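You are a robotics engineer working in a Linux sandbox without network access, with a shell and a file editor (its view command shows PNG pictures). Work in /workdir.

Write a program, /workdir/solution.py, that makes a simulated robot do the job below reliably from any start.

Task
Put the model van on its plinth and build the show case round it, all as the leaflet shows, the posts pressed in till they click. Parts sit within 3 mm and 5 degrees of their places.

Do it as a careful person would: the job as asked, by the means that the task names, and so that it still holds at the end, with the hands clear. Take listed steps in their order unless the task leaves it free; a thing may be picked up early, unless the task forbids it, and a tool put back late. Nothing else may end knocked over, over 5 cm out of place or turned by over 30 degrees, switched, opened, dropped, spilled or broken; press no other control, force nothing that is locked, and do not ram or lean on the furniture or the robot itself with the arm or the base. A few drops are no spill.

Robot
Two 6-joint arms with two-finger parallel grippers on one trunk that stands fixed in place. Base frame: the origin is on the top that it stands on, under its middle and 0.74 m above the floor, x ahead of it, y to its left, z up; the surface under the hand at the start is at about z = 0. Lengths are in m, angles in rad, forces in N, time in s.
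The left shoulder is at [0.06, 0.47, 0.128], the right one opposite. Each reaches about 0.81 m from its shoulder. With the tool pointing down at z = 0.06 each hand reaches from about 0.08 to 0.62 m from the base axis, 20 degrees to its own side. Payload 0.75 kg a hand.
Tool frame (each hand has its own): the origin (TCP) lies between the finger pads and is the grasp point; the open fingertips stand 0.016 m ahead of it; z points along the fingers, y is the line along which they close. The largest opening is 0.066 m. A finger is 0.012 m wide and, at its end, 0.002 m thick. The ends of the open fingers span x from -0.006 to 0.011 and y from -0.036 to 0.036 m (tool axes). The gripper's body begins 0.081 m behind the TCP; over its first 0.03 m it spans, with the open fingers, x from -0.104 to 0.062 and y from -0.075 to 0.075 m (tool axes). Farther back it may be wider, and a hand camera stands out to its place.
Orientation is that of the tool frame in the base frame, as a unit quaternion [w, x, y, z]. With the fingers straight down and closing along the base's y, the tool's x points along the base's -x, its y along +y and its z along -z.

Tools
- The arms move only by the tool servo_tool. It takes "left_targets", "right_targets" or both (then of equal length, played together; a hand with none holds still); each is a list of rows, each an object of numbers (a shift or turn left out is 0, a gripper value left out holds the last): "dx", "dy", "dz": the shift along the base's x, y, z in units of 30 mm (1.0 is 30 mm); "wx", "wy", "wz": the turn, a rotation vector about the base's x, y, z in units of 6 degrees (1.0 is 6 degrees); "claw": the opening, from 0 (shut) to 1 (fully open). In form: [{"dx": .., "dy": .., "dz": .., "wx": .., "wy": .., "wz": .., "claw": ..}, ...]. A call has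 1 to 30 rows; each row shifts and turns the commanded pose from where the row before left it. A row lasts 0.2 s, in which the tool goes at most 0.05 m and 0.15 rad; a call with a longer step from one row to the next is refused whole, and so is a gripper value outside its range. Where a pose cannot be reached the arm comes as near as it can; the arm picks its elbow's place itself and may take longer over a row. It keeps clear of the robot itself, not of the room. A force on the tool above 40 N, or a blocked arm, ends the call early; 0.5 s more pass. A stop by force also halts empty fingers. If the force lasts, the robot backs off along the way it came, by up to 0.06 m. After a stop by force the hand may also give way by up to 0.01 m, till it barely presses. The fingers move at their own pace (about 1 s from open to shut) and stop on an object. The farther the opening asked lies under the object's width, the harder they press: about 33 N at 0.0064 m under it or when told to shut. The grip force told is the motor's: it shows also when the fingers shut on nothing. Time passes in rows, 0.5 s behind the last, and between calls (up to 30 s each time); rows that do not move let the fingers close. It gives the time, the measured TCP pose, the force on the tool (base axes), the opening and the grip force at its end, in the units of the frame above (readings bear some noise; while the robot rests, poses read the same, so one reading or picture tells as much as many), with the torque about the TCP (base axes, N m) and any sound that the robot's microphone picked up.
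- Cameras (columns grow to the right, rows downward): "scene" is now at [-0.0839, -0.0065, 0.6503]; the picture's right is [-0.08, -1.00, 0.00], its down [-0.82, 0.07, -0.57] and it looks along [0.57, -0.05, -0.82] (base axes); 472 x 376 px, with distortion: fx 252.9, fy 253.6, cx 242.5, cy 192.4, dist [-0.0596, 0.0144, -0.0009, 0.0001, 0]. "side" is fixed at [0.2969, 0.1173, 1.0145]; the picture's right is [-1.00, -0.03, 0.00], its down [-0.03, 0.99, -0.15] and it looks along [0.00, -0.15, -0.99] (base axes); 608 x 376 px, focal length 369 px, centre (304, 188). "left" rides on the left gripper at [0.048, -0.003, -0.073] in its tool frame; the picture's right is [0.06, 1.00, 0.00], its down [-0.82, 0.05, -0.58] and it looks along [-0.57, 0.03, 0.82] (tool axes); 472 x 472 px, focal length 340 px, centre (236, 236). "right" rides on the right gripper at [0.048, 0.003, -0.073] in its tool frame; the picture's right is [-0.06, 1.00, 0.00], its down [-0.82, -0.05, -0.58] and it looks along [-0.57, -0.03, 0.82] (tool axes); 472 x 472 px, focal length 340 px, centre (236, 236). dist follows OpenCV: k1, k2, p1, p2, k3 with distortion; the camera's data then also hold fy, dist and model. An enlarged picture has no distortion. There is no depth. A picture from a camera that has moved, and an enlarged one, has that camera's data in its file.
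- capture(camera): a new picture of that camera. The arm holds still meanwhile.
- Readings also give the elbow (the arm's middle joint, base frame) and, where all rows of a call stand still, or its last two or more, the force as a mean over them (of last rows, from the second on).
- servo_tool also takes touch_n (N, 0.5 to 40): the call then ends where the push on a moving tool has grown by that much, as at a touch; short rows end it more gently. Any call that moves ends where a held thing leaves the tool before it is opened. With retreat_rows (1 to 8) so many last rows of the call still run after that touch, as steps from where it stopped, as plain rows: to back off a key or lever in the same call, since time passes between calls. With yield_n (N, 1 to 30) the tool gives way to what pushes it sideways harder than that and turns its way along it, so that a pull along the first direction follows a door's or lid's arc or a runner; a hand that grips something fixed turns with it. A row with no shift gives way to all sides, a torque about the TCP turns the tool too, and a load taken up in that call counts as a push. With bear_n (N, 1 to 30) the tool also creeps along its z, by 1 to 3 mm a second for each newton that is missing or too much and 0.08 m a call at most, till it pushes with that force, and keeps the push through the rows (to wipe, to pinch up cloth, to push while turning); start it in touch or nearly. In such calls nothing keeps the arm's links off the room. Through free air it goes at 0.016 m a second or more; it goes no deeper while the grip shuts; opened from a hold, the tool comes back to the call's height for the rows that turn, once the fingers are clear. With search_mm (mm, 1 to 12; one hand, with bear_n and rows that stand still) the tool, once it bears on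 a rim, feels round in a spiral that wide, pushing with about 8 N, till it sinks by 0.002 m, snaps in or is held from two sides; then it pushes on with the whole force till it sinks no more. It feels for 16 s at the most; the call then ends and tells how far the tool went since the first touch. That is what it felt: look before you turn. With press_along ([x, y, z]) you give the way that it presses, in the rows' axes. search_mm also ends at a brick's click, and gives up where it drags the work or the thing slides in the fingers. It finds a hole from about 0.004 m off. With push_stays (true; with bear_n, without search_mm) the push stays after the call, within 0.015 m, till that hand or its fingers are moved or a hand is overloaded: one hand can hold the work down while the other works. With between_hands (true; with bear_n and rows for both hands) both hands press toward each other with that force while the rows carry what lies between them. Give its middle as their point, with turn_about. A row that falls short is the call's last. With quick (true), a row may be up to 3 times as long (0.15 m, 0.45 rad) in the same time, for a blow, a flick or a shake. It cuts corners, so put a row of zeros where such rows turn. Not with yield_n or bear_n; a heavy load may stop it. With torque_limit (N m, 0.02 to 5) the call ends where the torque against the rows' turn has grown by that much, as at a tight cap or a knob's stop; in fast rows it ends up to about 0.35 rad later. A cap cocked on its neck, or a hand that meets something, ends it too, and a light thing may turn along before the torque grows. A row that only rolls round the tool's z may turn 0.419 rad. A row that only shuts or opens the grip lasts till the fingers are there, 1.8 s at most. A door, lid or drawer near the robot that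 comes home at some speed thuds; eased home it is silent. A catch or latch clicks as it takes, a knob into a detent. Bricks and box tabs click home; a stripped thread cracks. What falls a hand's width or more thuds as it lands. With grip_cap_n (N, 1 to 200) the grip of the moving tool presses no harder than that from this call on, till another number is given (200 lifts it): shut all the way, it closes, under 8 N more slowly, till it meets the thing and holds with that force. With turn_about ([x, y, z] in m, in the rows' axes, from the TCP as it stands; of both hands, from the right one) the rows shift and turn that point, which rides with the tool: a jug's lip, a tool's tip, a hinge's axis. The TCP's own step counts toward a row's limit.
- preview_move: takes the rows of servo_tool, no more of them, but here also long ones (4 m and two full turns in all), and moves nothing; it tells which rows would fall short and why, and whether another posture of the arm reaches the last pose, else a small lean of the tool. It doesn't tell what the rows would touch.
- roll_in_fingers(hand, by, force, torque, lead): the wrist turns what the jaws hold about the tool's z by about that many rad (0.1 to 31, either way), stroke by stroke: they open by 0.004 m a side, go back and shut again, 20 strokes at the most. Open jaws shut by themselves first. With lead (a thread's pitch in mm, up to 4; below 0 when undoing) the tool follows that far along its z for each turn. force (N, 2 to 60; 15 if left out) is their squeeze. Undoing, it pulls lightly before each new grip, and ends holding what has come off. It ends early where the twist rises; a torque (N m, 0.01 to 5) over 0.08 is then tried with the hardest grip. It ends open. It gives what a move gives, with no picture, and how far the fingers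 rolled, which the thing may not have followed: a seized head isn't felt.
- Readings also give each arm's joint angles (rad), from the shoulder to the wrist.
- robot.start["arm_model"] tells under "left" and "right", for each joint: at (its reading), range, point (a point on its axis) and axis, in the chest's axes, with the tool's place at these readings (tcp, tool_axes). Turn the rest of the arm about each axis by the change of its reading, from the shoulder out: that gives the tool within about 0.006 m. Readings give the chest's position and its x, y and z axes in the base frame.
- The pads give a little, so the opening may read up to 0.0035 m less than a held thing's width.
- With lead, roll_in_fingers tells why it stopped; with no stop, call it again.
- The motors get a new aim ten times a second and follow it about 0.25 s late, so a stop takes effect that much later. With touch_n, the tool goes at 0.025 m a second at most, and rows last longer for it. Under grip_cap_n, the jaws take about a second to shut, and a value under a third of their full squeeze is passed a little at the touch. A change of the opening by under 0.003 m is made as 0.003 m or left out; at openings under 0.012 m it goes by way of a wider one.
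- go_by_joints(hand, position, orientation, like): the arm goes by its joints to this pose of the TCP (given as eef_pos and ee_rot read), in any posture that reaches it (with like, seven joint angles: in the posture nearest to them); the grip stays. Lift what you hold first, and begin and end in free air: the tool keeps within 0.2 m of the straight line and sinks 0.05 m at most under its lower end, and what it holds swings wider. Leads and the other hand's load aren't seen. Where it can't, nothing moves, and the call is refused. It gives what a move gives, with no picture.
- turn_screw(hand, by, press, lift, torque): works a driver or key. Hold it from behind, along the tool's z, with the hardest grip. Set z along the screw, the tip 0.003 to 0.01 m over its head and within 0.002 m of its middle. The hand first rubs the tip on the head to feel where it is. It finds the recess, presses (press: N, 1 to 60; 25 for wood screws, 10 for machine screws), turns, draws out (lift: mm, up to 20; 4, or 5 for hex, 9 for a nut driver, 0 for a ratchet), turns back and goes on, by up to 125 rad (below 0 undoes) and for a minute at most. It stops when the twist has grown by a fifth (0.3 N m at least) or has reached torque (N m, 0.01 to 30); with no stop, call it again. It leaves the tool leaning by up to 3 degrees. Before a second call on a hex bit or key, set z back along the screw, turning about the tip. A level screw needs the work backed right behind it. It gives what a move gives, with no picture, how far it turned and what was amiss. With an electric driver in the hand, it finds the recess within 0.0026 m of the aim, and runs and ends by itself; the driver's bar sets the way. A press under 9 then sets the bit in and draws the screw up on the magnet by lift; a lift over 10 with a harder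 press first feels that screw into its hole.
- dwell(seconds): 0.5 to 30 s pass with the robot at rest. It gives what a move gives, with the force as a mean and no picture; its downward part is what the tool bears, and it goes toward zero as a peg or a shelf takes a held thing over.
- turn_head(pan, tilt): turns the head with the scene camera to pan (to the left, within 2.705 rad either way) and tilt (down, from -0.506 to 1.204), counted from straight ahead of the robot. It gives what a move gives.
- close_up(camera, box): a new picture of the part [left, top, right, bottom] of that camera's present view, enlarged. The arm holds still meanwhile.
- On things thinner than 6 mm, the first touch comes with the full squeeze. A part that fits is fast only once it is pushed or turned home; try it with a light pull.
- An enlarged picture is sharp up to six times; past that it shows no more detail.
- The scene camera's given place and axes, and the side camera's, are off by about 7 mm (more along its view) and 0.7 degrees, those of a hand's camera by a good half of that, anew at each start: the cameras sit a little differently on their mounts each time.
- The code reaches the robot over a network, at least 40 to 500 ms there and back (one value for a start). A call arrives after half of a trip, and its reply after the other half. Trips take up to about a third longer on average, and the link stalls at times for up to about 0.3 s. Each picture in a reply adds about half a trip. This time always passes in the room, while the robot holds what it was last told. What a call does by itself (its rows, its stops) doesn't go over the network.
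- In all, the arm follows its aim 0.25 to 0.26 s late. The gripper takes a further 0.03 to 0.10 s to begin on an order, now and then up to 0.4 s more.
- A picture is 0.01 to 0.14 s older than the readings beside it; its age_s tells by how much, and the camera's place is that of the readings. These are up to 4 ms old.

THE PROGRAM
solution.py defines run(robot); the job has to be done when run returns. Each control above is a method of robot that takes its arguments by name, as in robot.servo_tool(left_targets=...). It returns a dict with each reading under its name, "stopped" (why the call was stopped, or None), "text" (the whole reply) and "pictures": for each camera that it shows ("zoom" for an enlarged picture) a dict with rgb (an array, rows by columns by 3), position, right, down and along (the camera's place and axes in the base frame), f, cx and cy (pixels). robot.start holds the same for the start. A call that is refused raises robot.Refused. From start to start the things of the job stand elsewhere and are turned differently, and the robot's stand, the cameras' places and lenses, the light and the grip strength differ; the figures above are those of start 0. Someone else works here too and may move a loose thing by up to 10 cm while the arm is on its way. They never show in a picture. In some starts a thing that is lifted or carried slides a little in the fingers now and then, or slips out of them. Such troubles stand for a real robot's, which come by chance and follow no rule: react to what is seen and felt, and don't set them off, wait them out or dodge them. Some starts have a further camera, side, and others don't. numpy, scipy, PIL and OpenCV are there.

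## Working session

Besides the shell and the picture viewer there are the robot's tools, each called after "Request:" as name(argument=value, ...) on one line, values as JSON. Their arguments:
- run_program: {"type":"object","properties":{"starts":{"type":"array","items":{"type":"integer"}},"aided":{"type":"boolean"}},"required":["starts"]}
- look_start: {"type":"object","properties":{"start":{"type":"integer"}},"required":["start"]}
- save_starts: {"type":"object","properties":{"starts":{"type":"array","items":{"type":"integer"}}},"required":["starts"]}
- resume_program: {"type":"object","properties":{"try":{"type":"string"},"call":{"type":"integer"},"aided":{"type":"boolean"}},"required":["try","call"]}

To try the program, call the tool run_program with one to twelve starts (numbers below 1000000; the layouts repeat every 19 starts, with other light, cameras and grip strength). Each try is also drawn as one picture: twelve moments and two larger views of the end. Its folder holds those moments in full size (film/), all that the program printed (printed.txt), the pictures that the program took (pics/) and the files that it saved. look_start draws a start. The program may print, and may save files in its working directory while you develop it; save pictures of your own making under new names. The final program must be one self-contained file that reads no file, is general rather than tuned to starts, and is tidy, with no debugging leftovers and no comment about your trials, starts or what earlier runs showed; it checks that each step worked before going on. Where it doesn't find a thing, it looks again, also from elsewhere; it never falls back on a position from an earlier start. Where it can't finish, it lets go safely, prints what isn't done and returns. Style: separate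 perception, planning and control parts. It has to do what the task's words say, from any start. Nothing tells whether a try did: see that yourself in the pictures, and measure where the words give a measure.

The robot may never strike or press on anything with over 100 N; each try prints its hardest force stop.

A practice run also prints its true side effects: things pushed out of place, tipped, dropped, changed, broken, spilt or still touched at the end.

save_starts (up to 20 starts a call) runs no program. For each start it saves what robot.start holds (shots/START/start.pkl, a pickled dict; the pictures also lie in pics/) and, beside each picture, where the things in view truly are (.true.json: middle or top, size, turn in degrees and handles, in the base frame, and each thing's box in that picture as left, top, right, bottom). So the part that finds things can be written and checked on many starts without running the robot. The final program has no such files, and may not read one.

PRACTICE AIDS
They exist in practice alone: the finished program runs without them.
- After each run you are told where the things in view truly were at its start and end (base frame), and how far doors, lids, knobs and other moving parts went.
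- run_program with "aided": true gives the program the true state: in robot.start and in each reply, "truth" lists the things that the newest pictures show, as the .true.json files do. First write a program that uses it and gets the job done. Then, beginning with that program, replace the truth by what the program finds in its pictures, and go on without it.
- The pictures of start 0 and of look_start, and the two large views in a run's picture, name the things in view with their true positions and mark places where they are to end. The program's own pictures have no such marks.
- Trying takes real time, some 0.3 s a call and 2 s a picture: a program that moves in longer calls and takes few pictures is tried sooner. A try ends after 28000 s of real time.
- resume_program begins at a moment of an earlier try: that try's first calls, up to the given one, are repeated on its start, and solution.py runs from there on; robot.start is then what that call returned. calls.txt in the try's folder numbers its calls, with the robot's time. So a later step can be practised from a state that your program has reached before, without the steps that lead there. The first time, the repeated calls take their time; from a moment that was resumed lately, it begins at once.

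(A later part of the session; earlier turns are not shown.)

```bash
cd /workdir && ls && wc -l src/*.py && cat build.py && cat src/a_geom.py
```

```text
__pycache__
bp.py
build.py
cal_arm.py
cal_b.py
cal_b2.py
cal_f.py
cal_lid.py
cal_step.py
cal_van.py
calib.py
cams.pkl
cams2.pkl
dbg.py
dev.py
exp_head.py
mont.py
old
ov_van.py
pics
rect.py
replay.py
runs
shapes_dev.py
shots
solution.py
src
start0
summ.py
t_kin.py
x1.py
  151 src/a_geom.py
  261 src/b_model.py
  309 src/c_track.py
  362 src/d_see.py
  167 src/e_plan.py
   93 src/f_arm.py
 1343 total
import glob,sys
def source(): return ''.join(open(f).read() for f in sorted(glob.glob('/workdir/src/*.py')))
if __name__=='__main__':
    s=source()
    if len(sys.argv)>1: s+='\n\n'+open(sys.argv[1]).read()
    open('/workdir/solution.py','w').write(s); compile(s,'solution.py','exec'); print(len(s.split('\n')),'lines')
"""Puts the model van on its plinth and builds the show case round it.

Parts of this file:
  geometry    poses and the arms' kinematics
  models      shapes of the kit's parts and of the hand
  perception  fits those shapes to the edges in the pictures
  planning    picks hand, grasp and route for each part
  control     moves the arms and carries out the leaflet's steps

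World poses are 4 x 4 matrices in the board's frame: the origin lies on the table under the
plinth's middle, x points away from the name plate, y to the left, z up.
"""
import itertools
import math
from typing import NamedTuple

import cv2
import numpy as np
from scipy.ndimage import gaussian_filter1d, maximum_filter1d
from scipy.spatial import ConvexHull
from scipy.spatial.transform import Rotation

MM = 1e-3
DEG = np.pi / 180
UP = np.array([0.0, 0.0, 1.0])


# ======================================================================================
# Geometry
# ======================================================================================

def turn(vector):
    return cv2.Rodrigues(np.asarray(vector, float))[0]


def about_y(angle):
    c, s = math.cos(angle), math.sin(angle)
    return np.array([[c, 0, s], [0, 1, 0], [-s, 0, c]])


def about_z(angle):
    c, s = math.cos(angle), math.sin(angle)
    return np.array([[c, -s, 0], [s, c, 0], [0, 0, 1]])


def turn_vector(rot):
    return Rotation.from_matrix(rot).as_rotvec()


def pose(position=(0, 0, 0), rot=None):
    T = np.eye(4)
    T[:3, 3] = position
    if rot is not None:
        T[:3, :3] = rot
    return T


def flat_pose(x, y, z, yaw=0.0):
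    return pose((x, y, z), about_z(yaw))


def inverse(T):
    return pose(-T[:3, :3].T @ T[:3, 3], T[:3, :3].T)


def apply(T, points):
    return np.asarray(points, float) @ T[:3, :3].T + T[:3, 3]


def shifted(T, shift):
    return pose(T[:3, 3] + shift, T[:3, :3])


def raised(T, height):
    return shifted(T, (0, 0, height))


def nudged(T, step):
    """T shifted by step[:3] and turned about its own origin by step[3:], in the outer axes."""
    return pose(T[:3, 3] + step[:3], turn(step[3:]) @ T[:3, :3])


def gap(goal, T):
    """The step that nudges T to goal."""
    return np.r_[goal[:3, 3] - T[:3, 3], turn_vector(goal[:3, :3] @ T[:3, :3].T)]


def local_step(step):
    return pose(step[:3], turn(step[3:]))


def cross_matrix(v):
    return np.array([[0, -v[2], v[1]], [v[2], 0, -v[0]], [-v[1], v[0], 0]])


def nearest_rotation(matrix):
    u, _, vt = np.linalg.svd(matrix)
    return u @ vt


def yaw_of(T):
    return np.arctan2(T[1, 0] - T[0, 1], T[0, 0] + T[1, 1])


def lean_of(T):
    return np.arccos(np.clip(T[2, 2], -1, 1))


def norm(v):
    return float(np.linalg.norm(v))


def spread(shift, angle):
    """Six standard deviations, from a shift's and a turn's (one number or three each)."""
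    return np.r_[np.broadcast_to(shift, 3), np.broadcast_to(angle, 3)].astype(float)


class Kinematics:
    """An arm in the base frame. Its joints: waist, shoulder, elbow, forearm roll, wrist bend, wrist roll."""

    def __init__(self, model, chest):
        self.shoulder, elbow, wrist = (np.array(model["point"])[k] + chest for k in (1, 3, 5))
        self.lengths = norm(elbow - self.shoulder), norm(wrist - elbow), norm(model["tcp"] + chest - wrist)

    def chain(self, q):
        """The frames of upper arm, forearm and tool, each with its z along the link."""
        upper = pose(self.shoulder, about_z(q[0]) @ about_y(q[1]))
        fore = upper @ pose((0, 0, self.lengths[0]), about_y(q[2]) @ about_z(q[3]))
        wrist = fore @ pose((0, 0, self.lengths[1]), about_y(q[4]) @ about_z(q[5]))
        return upper, fore, wrist @ pose((0, 0, self.lengths[2]))

    def forward(self, q):
        return self.chain(q)[2]

    def jacobian(self, q):
        upper, fore, tool = self.chain(q)
        wrist = apply(fore, (0, 0, self.lengths[1]))
        points = np.array([self.shoulder, self.shoulder, fore[:3, 3], wrist, wrist, wrist])
        axes = np.array([UP, upper[:3, 1], upper[:3, 1], fore[:3, 2], fore[:3, 1], tool[:3, 2]])
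        return np.vstack([np.cross(axes, tool[:3, 3] - points).T, axes.T])

    def solve(self, tool):
        """The joint angles with the elbow up; out of reach, those of the stretched arm."""
        upper, fore, hand = self.lengths
        x, y, z = tool[:3, 3] - hand * tool[:3, 2] - self.shoulder
        elbow = math.acos(max(-1, min(1, (x * x + y * y + z * z - upper ** 2 - fore ** 2) / (2 * upper * fore))))
        shoulder = math.atan2(math.hypot(x, y), z) - math.atan2(fore * math.sin(elbow), upper + fore * math.cos(elbow))
        waist = math.atan2(y, x)
        rest = (about_z(waist) @ about_y(shoulder + elbow)).T @ tool[:3, :3]
        return np.array([waist, shoulder, elbow, math.atan2(rest[1, 2], rest[0, 2]),
                         math.acos(max(-1, min(1, rest[2, 2]))), math.atan2(rest[2, 1], -rest[2, 0])])
```

```bash
cd /workdir && cat src/b_model.py
```

```text
# ======================================================================================
# Models
# ======================================================================================

MATERIALS = {
    "room": (190, 165, 125), "mat": (150, 185, 220), "rim": (70, 55, 35), "paper": (215, 215, 210),
    "walnut": (112, 78, 58), "walnut side": (55, 45, 42), "hole": (45, 30, 22),
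    "beech": (205, 168, 115), "beech side": (115, 92, 55), "post": (24, 27, 32), "finger": (48, 46, 43),
    "frame": (52, 62, 62), "teal": (32, 105, 100), "cream": (225, 217, 203), "tyre": (22, 22, 24),
    "hub": (160, 175, 190), "brass": (140, 98, 18), "glass": (120, 145, 150), "hidden": (0, 0, 0),
}
MATERIAL = {name: k for k, name in enumerate(MATERIALS)}
COLOURS = np.array(list(MATERIALS.values()), float)


def edge_tables():
    """For each pair of materials: the direction of the change in colour, and how far to trust it."""
    change = COLOURS[None] - COLOURS[:, None]
    grey = change.mean(2, keepdims=True)
    contrast = grey + 2.5 * (change - grey)
    contrast /= np.linalg.norm(contrast, axis=2, keepdims=True) + 1e-9
    trust = (np.linalg.norm(change, axis=2) > 45).astype(float)
    for first, second, value in (
            ("room", "beech", 0), ("room", "beech side", 0), ("room", "cream", 0), ("paper", "mat", 0),
            ("walnut side", "mat", 0.15), ("beech side", "mat", 0.15), ("walnut side", "walnut", 0),
            ("rim", "room", 0.1), ("hole", "walnut", 0.3), ("frame", "post", 0), ("frame", "tyre", 0),
            ("frame", "walnut", 0.3), ("glass", "mat", 0), ("hidden", None, 0)):
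        rows, columns = MATERIAL[first], slice(None) if second is None else MATERIAL[second]
        trust[rows, columns] = trust[columns, rows] = value
    return contrast, trust


CONTRAST, EDGE_TRUST = edge_tables()


class Solid:
    """A convex solid round some corners (mm); side is the material of the faces that don't look up."""

    def __init__(self, corners, material, side=None, traced=True):
        self.corners = np.asarray(corners, float) * MM
        hull = ConvexHull(self.corners)
        planes, face = np.unique(np.round(hull.equations, 6) + 0.0, axis=0, return_inverse=True)
        self.normals, self.offsets = planes[:, :3], -planes[:, 3]
        self.materials = np.where(self.normals[:, 2] > 0.5, MATERIAL[material], MATERIAL[side or material])
        pairs = {tuple(sorted(np.delete(simplex, k))) for i, simplex in enumerate(hull.simplices) for k in range(3)
                 if face[i] != face[hull.neighbors[i, k]]}
        self.lines = self.corners[np.array(sorted(pairs))] if traced and material != "hidden" else np.zeros((0, 2, 3))


class Shape:
    """Solids for looking at, lines to trace besides their edges, and eight-cornered blocks to keep clear of."""

    def __init__(self, solids, bulk=None, lines=()):
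        self.solids = solids
        self.lines = np.concatenate([solid.lines for solid in solids] + [np.reshape(lines, (-1, 2, 3)) * MM])
        self.bulk = np.array([solid.corners for solid in solids]) if bulk is None else np.array(bulk, float) * MM
        corners = self.bulk.reshape(-1, 3)
        self.middle = (corners.min(0) + corners.max(0)) / 2


class Frame:
    """A pose that may ride on another frame."""

    def __init__(self, T, parent=None):
        self.parent, self.local = parent, np.array(T)

    @property
    def T(self):
        return self.local if self.parent is None else self.parent.T @ self.local

    @T.setter
    def T(self, T):
        self.local = T if self.parent is None else inverse(self.parent.T) @ T

    def rides_on(self, frame):
        return self is frame or (self.parent is not None and self.parent.rides_on(frame))

    def attach(self, parent):
        T, self.parent = self.T, parent
        self.T = T


class Body(Frame):
    def __init__(self, name, shape, T, parent=None):
        super().__init__(T, parent)
        self.name, self.shape = name, shape

    def bulk(self, T=None):
        return apply(self.T if T is None else T, self.shape.bulk)

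    def corners(self, T=None):
        return self.bulk(T).reshape(-1, 3)

    def middle(self):
        return apply(self.T, self.shape.middle)


def block(xs, ys, zs):
    return np.array(list(itertools.product(xs, ys, zs)), float)


def slab(x, y, half_x, half_y, zs):
    return block((x - half_x, x + half_x), (y - half_y, y + half_y), zs)


def rounded(half_x, rear, front, z, radius):
    """The corners of a level rectangle with rounded corners."""
    return [(side * (half_x - a), y, z) for side in (-1, 1)
            for a, b in ((0, radius), (0.3 * radius, 0.3 * radius), (radius, 0)) for y in (rear + b, front - b)]


def circle(radius, count):
    return [(radius * math.cos(a), radius * math.sin(a)) for a in np.arange(count) * 2 * np.pi / count]


# The kit's measures, in millimetres.
MAT_TOP, PLINTH_TOP, RACK_FLOOR, SOCKET_FLOOR, CASE_TOP = 8, 28, 9, 17, 89
SOCKETS = ((45, -80), (-45, -80), (45, 80), (-45, 80))
POST_RACK = ((90, 161), (90, 211), (90, 261), (90, 311))
LONG_RACKS, SHORT_RACKS = ((30, -236), (115, -236)), ((-58, -178), (-58, -300))
LONG_HALF, SHORT_HALF, PANE_HEIGHT, POST_HEIGHT = 75.4, 40.4, 60.4, 72


def board_shape():
    racks = [slab(90, 236, 13.95, 91.9, (MAT_TOP, 19))]
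    racks += [slab(x, y, 8.92, half + 6.45, (MAT_TOP, 21))
              for places, half in ((LONG_RACKS, LONG_HALF), (SHORT_RACKS, SHORT_HALF)) for x, y in places]
    return Shape([Solid(slab(20, 0, 144.8, 369.7, (0, MAT_TOP)), "mat", "rim")]
                 + [Solid(rack, "beech", "beech side") for rack in racks])


def plinth_shape():
    body = slab(0, 0, 58.9, 93.9, (MAT_TOP, PLINTH_TOP))
    holes = [Solid(slab(x, y, 7.55, 7.55, (PLINTH_TOP - 1, PLINTH_TOP + 0.002)), "hole") for x, y in SOCKETS]
    return Shape([Solid(body, "walnut", "walnut side")] + holes, [body])


def leaflet_shape():
    sheet = [(x + behind, y, z) for x, z in ((0, 1), (190, 264)) for y in (-210, 210) for behind in (0, 2)]
    return Shape([Solid(sheet, "paper")])


def post_shape():
    """A core with four ribs; the grooves between them widen at the top."""
    ribs = [np.vstack([block((2 * a, 6.88 * a), (2 * b, 6.88 * b), (0, POST_HEIGHT - 4)),
                       block((3.25 * a, 6.88 * a), (3.25 * b, 6.88 * b), (POST_HEIGHT,))])
            for a in (-1, 1) for b in (-1, 1)]
    return Shape([Solid(corners, "post") for corners in [slab(0, 0, 3.25, 3.25, (0, POST_HEIGHT))] + ribs],
                 [slab(0, 0, 7, 7, (0, POST_HEIGHT))])


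def pane_shape(half):
    bars = (((-half, half), (0, 4.2)), ((-half, half), (PANE_HEIGHT - 4.2, PANE_HEIGHT)),
            ((-half, 4.2 - half), (0, PANE_HEIGHT)), ((half - 4.2, half), (0, PANE_HEIGHT)))
    return Shape([Solid(block((-1.47, 1.47), ys, zs), "frame") for ys, zs in bars],
                 [slab(0, 0, 1.5, half, (0, PANE_HEIGHT))])


def lid_shape():
    frame = slab(0, 0, 56.1, 91.1, (0, 9.5))
    knob = [(x, y, z) for radius, z in ((7.5, 9.5), (9.2, 27), (8.7, 29.5)) for x, y in circle(radius, 16)]
    return Shape([Solid(frame, "walnut", "walnut side"), Solid(slab(0, 0, 36.6, 71.6, (8.5, 9.502)), "glass"),
                  Solid(knob, "brass")], [frame, slab(0, 0, 9, 9, (9.5, 30))])


def van_shape():
    """The van with its bonnet toward y and its origin on the ground between the wheels."""
    body = rounded(22.9, -59.2, 57.7, 7.7, 2) + rounded(22.9, -59.2, 57.7, 23.3, 2) + rounded(22.9, -59.2, 49.2, 28, 2)
    cabin = rounded(21.5, -58.4, 28.1, 28, 3) + rounded(21.5, -55.6, 20.1, 44.4, 3) + rounded(19.4, -53.5, 18, 46.5, 3)
    screen = [(x, y - inset, z) for x in (-17.6, 17.6) for y, z in ((28.12, 28), (21.24, 42.1)) for inset in (0, 1)]
    solids = [Solid(body, "teal"), Solid(cabin, "cream"), Solid(screen, "tyre")]
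    solids += [Solid(slab(0, y, 21, 2, (7, 12)), "hidden") for y in (-60, 59)]
    for side in (-1, 1):
        window = ((-5.1, 29.5), (22.4, 29.5), (-5.1, 41.5), (16.6, 41.5))
        solids.append(Solid([(side * x, y, z) for x in (20.5, 21.51) for y, z in window], "tyre"))
        for axle in (-35.1, 35.1):
            for radius, xs, material in ((9.1, (17, 23.95), "tyre"), (6.3, (23, 23.96), "hub")):
                solids.append(Solid([(side * x, axle + y, 9.3 + z) for x in xs for y, z in circle(radius, 12)], material))
    return Shape(solids, [block((-24, 24), (-62, 60), (0, 28)), block((-21.5, 21.5), (-58, 28), (28, 47))])


def finger_shape(side):
    """A finger in the hand's frame, with the hand shut."""
    tip = np.array([(7.9, 0, 14.4), (-2.04, 0, 14.4), (7.9, 1.7, 14.4), (-2.04, 1.7, 14.4)]) * (1, side, 1)
    base = np.array([(31.5, 6.6, -50), (-25.65, 6.6, -50), (20.35, 30.8, -50), (-14.5, 30.8, -50)]) * (1, side, 1)
    slant = base - tip
    return Shape([Solid(np.vstack([tip, tip + 1.27 * slant]), "finger", traced=False)],
                 lines=[tip[:2], (tip[1], tip[1] + 0.6 * slant[1]), (tip[2], tip[2] + 0.4 * slant[2])])


def hidden_shape(*blocks):
    return Shape([Solid(corners, "hidden") for corners in blocks])


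BOARD, PLINTH, LEAFLET = board_shape(), plinth_shape(), leaflet_shape()
FINGERS = {side: finger_shape(side) for side in (-1, 1)}
PALM = hidden_shape(block((-35, 35), (-75, 75), (-115, -81)), block((-104, -30), (-28, 28), (-135, -81)),
                    block((30, 62), (-22, 22), (-115, -78)), block((-40, 35), (-40, 40), (-235, -115)))
UPPER_ARM, FOREARM = hidden_shape(slab(-10, 0, 55, 45, (0, 330))), hidden_shape(slab(0, 0, 32, 42, (-30, 320)))


class Kind(NamedTuple):
    """A kind of part. It is gripped across its x, or at any of turns equal steps round its z."""
    name: str
    shape: Shape
    colours: tuple      # the materials to find it by, the most telling first
    likeness: int       # how many turns round z leave it the same
    turns: int
    width: float        # between the pads
    opening: float      # of the fingers round it
    grip_height: float
    grip_offsets: tuple
    depth: float        # how far it sinks into its place


VAN = Kind("van", van_shape(), ("teal", "cream"), 1, 2, 45 * MM, 62 * MM, 30 * MM, (-5 * MM,), 2 * MM)
POST = Kind("post", post_shape(), ("post",), 4, 4, 14 * MM, 32 * MM, 62 * MM, (0,), 11 * MM)
LONG_PANE = Kind("long pane", pane_shape(LONG_HALF), ("frame",), 2, 2, 3 * MM, 20 * MM, 56 * MM, (0,), 61 * MM)
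SHORT_PANE = Kind("short pane", pane_shape(SHORT_HALF), ("frame",), 2, 2, 3 * MM, 20 * MM, 56 * MM,
                  (0, -15 * MM, 15 * MM), 61 * MM)
LID = Kind("lid", lid_shape(), ("walnut", "brass"), 2, 24, 18 * MM, 40 * MM, 28 * MM, (0,), 4 * MM)


class Part(Body):
    def __init__(self, kind, T):
        super().__init__(kind.name, kind.shape, T)
        self.kind, self.installed = kind, False


def spot(x, y, z, yaw=0.0):
    return flat_pose(x * MM, y * MM, z * MM, yaw)


# The leaflet's steps: what goes where.
STEPS = ([(VAN, spot(0, 1, PLINTH_TOP - 2))]
         + [(POST, spot(x, y, SOCKET_FLOOR)) for x, y in SOCKETS]
         + [(LONG_PANE, spot(45, 0, PLINTH_TOP))]
         + [(SHORT_PANE, spot(0, y, PLINTH_TOP, 90 * DEG)) for y in (80, -80)]
         + [(LONG_PANE, spot(-45, 0, PLINTH_TOP)), (LID, spot(0, 0, CASE_TOP - 4))])


class Bench:
    """What is believed to be where."""

    def __init__(self):
        self.board, self.plinth = Body("board", BOARD, pose()), Body("plinth", PLINTH, pose())
        self.fixtures = [self.board, self.plinth]
        self.parts = [Part(kind, spot(x, y, RACK_FLOOR)) for kind, places in (
            (POST, POST_RACK), (LONG_PANE, LONG_RACKS), (SHORT_PANE, SHORT_RACKS)) for x, y in places]

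    def bodies(self):
        return self.fixtures + self.parts

    def floor(self, point):
        """The height of the plinth, the mat or the table under a point."""
        for corners in (self.plinth.corners(), self.board.bulk()[0]):
            if (point[:2] > corners.min(0)[:2]).all() and (point[:2] < corners.max(0)[:2]).all():
                return corners[:, 2].max()
        return 0.0
```

```bash
cd /workdir && cat src/c_track.py
```

```text
# ======================================================================================
# Perception: fitting the models to pictures
# ======================================================================================

class View:
    """A picture without distortion, and the frame of the camera that took it."""

    def __init__(self, picture, camera):
        self.rgb = picture["rgb"].astype(np.float32)
        self.f = float(picture["f"])
        self.centre = np.array([picture["cx"], picture["cy"]], float) - 0.5
        self.size = np.array(self.rgb.shape[1::-1])
        self.camera = camera

    def pixels(self, points):
        return points[..., :2] / points[..., 2:] * self.f + self.centre

    def project(self, points):
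        return self.pixels(apply(inverse(self.camera.T), points))

    def mask(self, blocks, grown=0):
        """Which pixels the blocks cover."""
        mask = np.zeros(self.size[::-1], np.uint8)
        for corners in blocks:
            seen = apply(inverse(self.camera.T), corners)
            if seen[:, 2].max() > 20 * MM:
                seen[:, 2] = seen[:, 2].clip(20 * MM)
                cv2.fillConvexPoly(mask, cv2.convexHull(np.rint(self.pixels(seen)).astype(np.int32)), 1)
        return cv2.dilate(mask, np.ones((2 * grown + 1,) * 2)) > 0

    def rays(self, pixels):
        return np.c_[(pixels - self.centre) / self.f, np.ones(len(pixels))]

    def shows(self, pixels, margin=0):
        return ((pixels >= margin) & (pixels <= self.size - 1 - margin)).all(-1)

    def colours(self, pixels):
        grid = pixels.astype(np.float32).reshape(len(pixels), -1, 2)
        found = cv2.remap(self.rgb, grid[..., 0], grid[..., 1], cv2.INTER_LINEAR, borderMode=cv2.BORDER_REPLICATE)
        return found.reshape(pixels.shape[:-1] + (3,))


def stated_camera(picture):
    axes = np.array([picture["right"], picture["down"], picture["along"]], float).T
    return pose(picture["position"], nearest_rotation(axes))


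def cast(view, bodies, pixels):
    """For each pixel: depth, owning body's index and material of the nearest modelled surface."""
    rays = view.rays(pixels)
    depth, owner, material = np.full(len(rays), np.inf), np.full(len(rays), -1), np.zeros(len(rays), int)
    to_camera = inverse(view.camera.T)
    for index, body in enumerate(bodies):
        T = to_camera @ body.T
        origin, local = inverse(T)[:3, 3], rays @ T[:3, :3]
        for solid in body.shape.solids:
            corners = apply(T, solid.corners)
            if corners[:, 2].max() < 5 * MM:
                continue
            chosen = np.arange(len(rays))
            if corners[:, 2].min() > 2 * MM:
                outline = view.pixels(corners)
                chosen = np.flatnonzero(((pixels >= outline.min(0)) & (pixels <= outline.max(0))).all(1))
            if not len(chosen):
                continue
            slope = local[chosen] @ solid.normals.T
            reach = (solid.offsets - solid.normals @ origin) / np.where(np.abs(slope) < 1e-12, 1e-12, slope)
            entering = np.where(slope < 0, reach, -np.inf)
            near, far = entering.max(1), np.where(slope < 0, np.inf, reach).min(1)
            hit = (near < far) & (near > 0) & (near < depth[chosen])
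            chosen = chosen[hit]
            depth[chosen], owner[chosen] = near[hit], index
            material[chosen] = solid.materials[entering[hit].argmax(1)]
    return depth, owner, material


class Edges:
    """Points on the visible model edges of some bodies in one view, with the contrast across each."""

    def __init__(self, view, bodies, wanted, spacing=5.0, band=2.0):
        self.view, self.bodies = view, bodies
        parts = [self.sample(index, spacing) for index, body in enumerate(bodies) if body in wanted]
        self.body, self.line, self.point, self.direction = (np.concatenate(column) for column in zip(*parts))
        self.project()
        if not len(self.body):
            self.contrast, self.weight = np.zeros((0, 3)), np.zeros(0)
            return
        sides = np.array([-band, -0.05, 0.05, band])
        probes = self.pixel[:, None] + sides[:, None] * self.normal[:, None]
        depth, owner, material = (a.reshape(-1, 4) for a in cast(view, bodies, probes.reshape(-1, 2)))
        own = (owner[:, 1:3] == self.body[:, None]) & (np.abs(depth[:, 1:3] - self.seen[:, 2:]) < 1.5 * MM)
        open_view = depth[:, 1:3].min(1) > self.seen[:, 2] - 1.5 * MM
        trust = EDGE_TRUST[material[:, 1], material[:, 2]]
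        clean = (material[:, 0] == material[:, 1]) & (material[:, 3] == material[:, 2])
        self.contrast, self.weight = CONTRAST[material[:, 1], material[:, 2]], trust
        self.keep(own.any(1) & open_view & clean & (trust > 0))

    def sample(self, index, spacing):
        body = self.bodies[index]
        lines = body.shape.lines
        ends = apply(inverse(self.view.camera.T) @ body.T, lines)
        depth = np.maximum(ends[..., 2], 15 * MM)
        length = np.linalg.norm(np.diff(ends[..., :2] / depth[..., None], axis=1)[:, 0], axis=1) * self.view.f
        count = np.where(ends[..., 2].max(1) > 15 * MM, np.minimum(np.round(length / spacing), 400), 0).astype(int)
        line = np.repeat(np.arange(len(lines)), count)
        share = (np.arange(len(line)) - np.repeat(np.cumsum(count) - count, count) + 0.5) / count[line]
        share = share * depth[line, 0] / (share * depth[line, 0] + (1 - share) * depth[line, 1])
        seen = ends[line, 0] + share[:, None] * (ends[line, 1] - ends[line, 0])
        inside = seen[:, 2] > 15 * MM
        inside[inside] = self.view.shows(self.view.pixels(seen[inside]), 4)
        line, share = line[inside], share[inside]
        span = lines[line, 1] - lines[line, 0]
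        return (np.full(len(line), index), line + 1000 * index, lines[line, 0] + share[:, None] * span,
                span / np.linalg.norm(span, axis=1)[:, None])

    def keep(self, chosen):
        for name, value in list(vars(self).items()):
            if isinstance(value, np.ndarray):
                setattr(self, name, value[chosen])

    def project(self):
        poses = np.array([body.T for body in self.bodies])[self.body]
        camera = self.view.camera.T
        self.world = np.einsum("nij,nj->ni", poses[:, :3, :3], self.point) + poses[:, :3, 3]
        self.seen = (self.world - camera[:3, 3]) @ camera[:3, :3]
        self.pixel = self.view.pixels(self.seen)
        along = np.einsum("nij,nj->ni", poses[:, :3, :3], self.direction) @ camera[:3, :3]
        tangent = along[:, :2] - self.seen[:, :2] * along[:, 2:] / self.seen[:, 2:]
        tangent /= np.linalg.norm(tangent, axis=1)[:, None] + 1e-12
        self.normal = np.c_[-tangent[:, 1], tangent[:, 0]]

    def slopes(self, free):
        """How far each point moves across its edge, in pixels, for a step of each free frame."""
        depth = self.seen[:, 2:]
        pull = np.c_[self.normal, -(self.normal * self.seen[:, :2]).sum(1) / depth[:, 0]] * self.view.f / depth
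        pull = pull @ self.view.camera.T[:3, :3].T
        slopes = np.zeros((len(pull), 6 * len(free)))
        for k, frame in enumerate(free):
            moves = np.array([body.rides_on(frame) for body in self.bodies], float)[self.body]
            moves -= self.view.camera.rides_on(frame)
            slopes[:, 6 * k:6 * k + 6] = moves[:, None] * np.c_[pull, np.cross(self.world - frame.T[:3, 3], pull)]
        return slopes

    def scan(self, reach):
        """Reads the picture across each edge: the expected contrast's strength, by offset."""
        step = 0.5 if reach < 12 else 1.0
        self.offsets = tuple(np.arange(-np.ceil(reach) - 2, np.ceil(reach) + 2.01, step))
        self.anchor = self.pixel.copy()
        if not len(self.body):
            self.strength = self.rise = np.zeros((0, len(self.offsets)))
            return
        tangent = np.c_[self.normal[:, 1], -self.normal[:, 0]]
        grid = (self.pixel[:, None, None] + np.array(self.offsets)[:, None, None] * self.normal[:, None, None]
                + np.arange(-1.5, 2)[:, None] * tangent[:, None, None])
        colours = self.view.colours(grid).mean(2)
        self.rise = gaussian_filter1d(np.einsum("nsc,nc->ns", colours, self.contrast), 0.8 / step, order=1) / step
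        level = gaussian_filter1d(colours.mean(2), 2.0 / step) + 20
        self.strength = np.where(self.view.shows(grid[:, :, 1], 1), self.rise / level, 0)

    def support(self):
        """Each offset's vote for being the edge, between 0 and 1."""
        return np.clip((self.strength - FAINT_EDGE) / (CLEAR_EDGE - FAINT_EDGE), 0, 1) ** 0.5 * (
            self.strength / (maximum_filter1d(self.strength, 7, axis=1) + 1e-9)).clip(0, 1) ** 2

    def match(self, reach):
        """Picks for each point the likeliest edge within reach pixels, to a fraction of a pixel."""
        self.scan(reach)
        offsets, rise = np.array(self.offsets), self.rise
        peak = np.zeros(rise.shape, bool)
        peak[:, 1:-1] = (rise[:, 1:-1] >= rise[:, :-2]) & (rise[:, 1:-1] > rise[:, 2:])
        merit = np.where(peak & (np.abs(offsets) <= reach), self.strength, 0) * np.exp(-(offsets / reach) ** 2)
        best, rows = np.clip(merit.argmax(1), 1, len(offsets) - 2), np.arange(len(rise))
        left, mid, right = (rise[rows, best + k] for k in (-1, 0, 1))
        self.target = offsets[best] + (offsets[1] - offsets[0]) * np.clip(
            0.5 * (right - left) / (2 * mid - left - right + 1e-9), -1, 1)
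        strength = np.where(merit.max(1, initial=0) > 0, self.strength[rows, best], 0)
        self.quality = np.clip((strength - FAINT_EDGE) / (CLEAR_EDGE - FAINT_EDGE), 0, 1)

    def misses(self):
        return self.target - ((self.pixel - self.anchor) * self.normal).sum(1)

    def agreement(self, chosen=None):
        """The share of points that lie on an edge of the picture, and the number of points."""
        weight = self.weight * (1 if chosen is None else np.isin(
            self.body, [k for k, body in enumerate(self.bodies) if body in chosen]))
        tolerance = 1.0 + 0.2 * MM * self.view.f / self.seen[:, 2]
        return (weight * (self.quality > 0.1) * (np.abs(self.misses()) < tolerance)).sum(), weight.sum()


FAINT_EDGE, CLEAR_EDGE = 0.012, 0.06


class Belief:
    """What is known of a frame's pose before a fit: it lies at mean in the frame anchor (or the world)."""

    def __init__(self, frame, deviation, anchor=None, mean=None, axes=None):
        self.frame, self.anchor = frame, anchor
        self.mean = inverse(self.origin()) @ frame.T if mean is None else mean
        deviation = np.asarray(deviation, float)
        self.root = np.diag(1 / deviation) if deviation.ndim == 1 else np.linalg.inv(np.linalg.cholesky(deviation))
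        if axes is not None:
            self.root = self.root @ np.kron(np.eye(2), axes.T)

    def origin(self):
        return np.eye(4) if self.anchor is None else self.anchor.T

    def rows(self, free):
        origin = self.origin()
        root = self.root @ np.kron(np.eye(2), origin[:3, :3].T)
        slopes = np.zeros((6, 6 * len(free)))
        for k, frame in enumerate(free):
            moves = float(self.frame.rides_on(frame)) - float(self.anchor is not None and self.anchor.rides_on(frame))
            block = np.eye(6)
            block[:3, 3:] = -cross_matrix(self.frame.T[:3, 3] - frame.T[:3, 3])
            slopes[:, 6 * k:6 * k + 6] = moves * block
        return root @ slopes, root @ gap(origin @ self.mean, self.frame.T)


class Fit:
    """Moves the frames that the beliefs name until the bodies' edges lie on those of the views."""

    def __init__(self, views, bodies, wanted, beliefs):
        self.views, self.bodies, self.wanted, self.beliefs = views, bodies, wanted, beliefs
        self.free = list(dict.fromkeys(belief.frame for belief in beliefs))
        self.edges, self.covariance = [], None

    def prior(self):
        slopes, misses = zip(*(belief.rows(self.free) for belief in self.beliefs))
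        return np.vstack(slopes), np.concatenate(misses)

    def step(self, step):
        for k, frame in enumerate(self.free):
            frame.T = nudged(frame.T, step[6 * k:6 * k + 6])

    def search(self, rounds=2):
        """Votes over the whole range that the beliefs allow; for starts that are many pixels off."""
        rng = np.random.default_rng(0)
        for round_ in range(rounds):
            prior, prior_miss = self.prior()
            root = np.linalg.cholesky(np.linalg.inv(prior.T @ prior)) * (1.0 if round_ == 0 else 0.4)
            tables = []
            for view in self.views:
                edges = Edges(view, self.bodies, self.wanted, spacing=6.0)
                if len(edges.body) > 4:
                    edges.keep(rng.permutation(len(edges.body))[:350])
                    slopes = edges.slopes(self.free) @ root
                    edges.scan(np.clip(3.2 * np.percentile(np.linalg.norm(slopes, axis=1), 80), 12, 90))
                    tables.append((slopes, edges.support(), edges.weight))
            if not tables:
                return self
            widest = max(np.percentile(np.linalg.norm(slopes, axis=1), 70) for slopes, _, _ in tables)
            crowd, tolerance = rng.standard_normal((2500, len(root))) * 1.1, max(widest / 5, 1.5)
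            crowd[0] = 0
            for _ in range(8):
                score = -1.0 * (((crowd @ (prior @ root).T) - prior_miss) ** 2).sum(1)
                for slopes, support, weight in tables:
                    score += self.votes(crowd @ slopes.T, support, tolerance) @ weight
                best = crowd[np.argsort(-score)[:40]]
                pairs = rng.integers(0, len(best), (3, 900))
                crowd = np.vstack([best, best[pairs[0] // 2] + 0.5 * (best[pairs[1]] - best[pairs[2]])
                                   + 0.02 * rng.standard_normal((900, len(root)))])
                tolerance = max(tolerance * 0.7, 1.2)
            self.step(root @ best[0])
        return self

    @staticmethod
    def votes(shifts, support, tolerance):
        table = gaussian_filter1d(maximum_filter1d(support, 2 * int(tolerance) + 1, axis=1), tolerance / 2, axis=1)
        table -= table.mean(1, keepdims=True)
        table[:, [0, -1]] = 0
        index = np.clip(np.rint(shifts + table.shape[1] // 2), 0, table.shape[1] - 1).astype(int)
        return table[np.arange(len(table)), index]

    def refine(self, reaches=(6, 3, 2)):
        for reach in reaches:
            self.edges = [Edges(view, self.bodies, self.wanted, spacing=4.0) for view in self.views]
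            for edges in self.edges:
                edges.match(reach)
            for cut in (reach, 0.6 * reach, 0.4 * reach, 0.4 * reach):
                slopes, misses = self.prior()
                hessian, gradient = slopes.T @ slopes, slopes.T @ misses
                for edges in self.edges:
                    slopes, misses, weight = edges.slopes(self.free), edges.misses(), self.weights(edges, cut)
                    hessian += slopes.T @ (slopes * weight[:, None])
                    gradient += slopes.T @ (misses * weight)
                self.covariance = np.linalg.inv(hessian)
                self.step(self.covariance @ gradient)
                for edges in self.edges:
                    edges.project()
        return self

    @staticmethod
    def weights(edges, cut):
        """Points of one line share that line's error, so together they count for little more than one."""
        scale = edges.view.f / edges.seen[:, 2]
        weight = edges.weight * edges.quality / (1 + (edges.misses() / (cut * 0.5 + 0.05 * MM * scale)) ** 2) ** 2
        _, line, count = np.unique(edges.line, return_inverse=True, return_counts=True)
        return weight / (0.3 ** 2 + count[line] * (0.08 ** 2 + (0.04 * MM * scale) ** 2))

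    def agreement(self, chosen=None):
        """The share of the chosen bodies' edge points that were found, and how many there were."""
        found, total = np.sum([edges.agreement(chosen) for edges in self.edges], axis=0)
        return found / max(total, 1e-9), total

    def uncertainty(self, frame):
        k = 6 * self.free.index(frame)
        return self.covariance[k:k + 6, k:k + 6]
```

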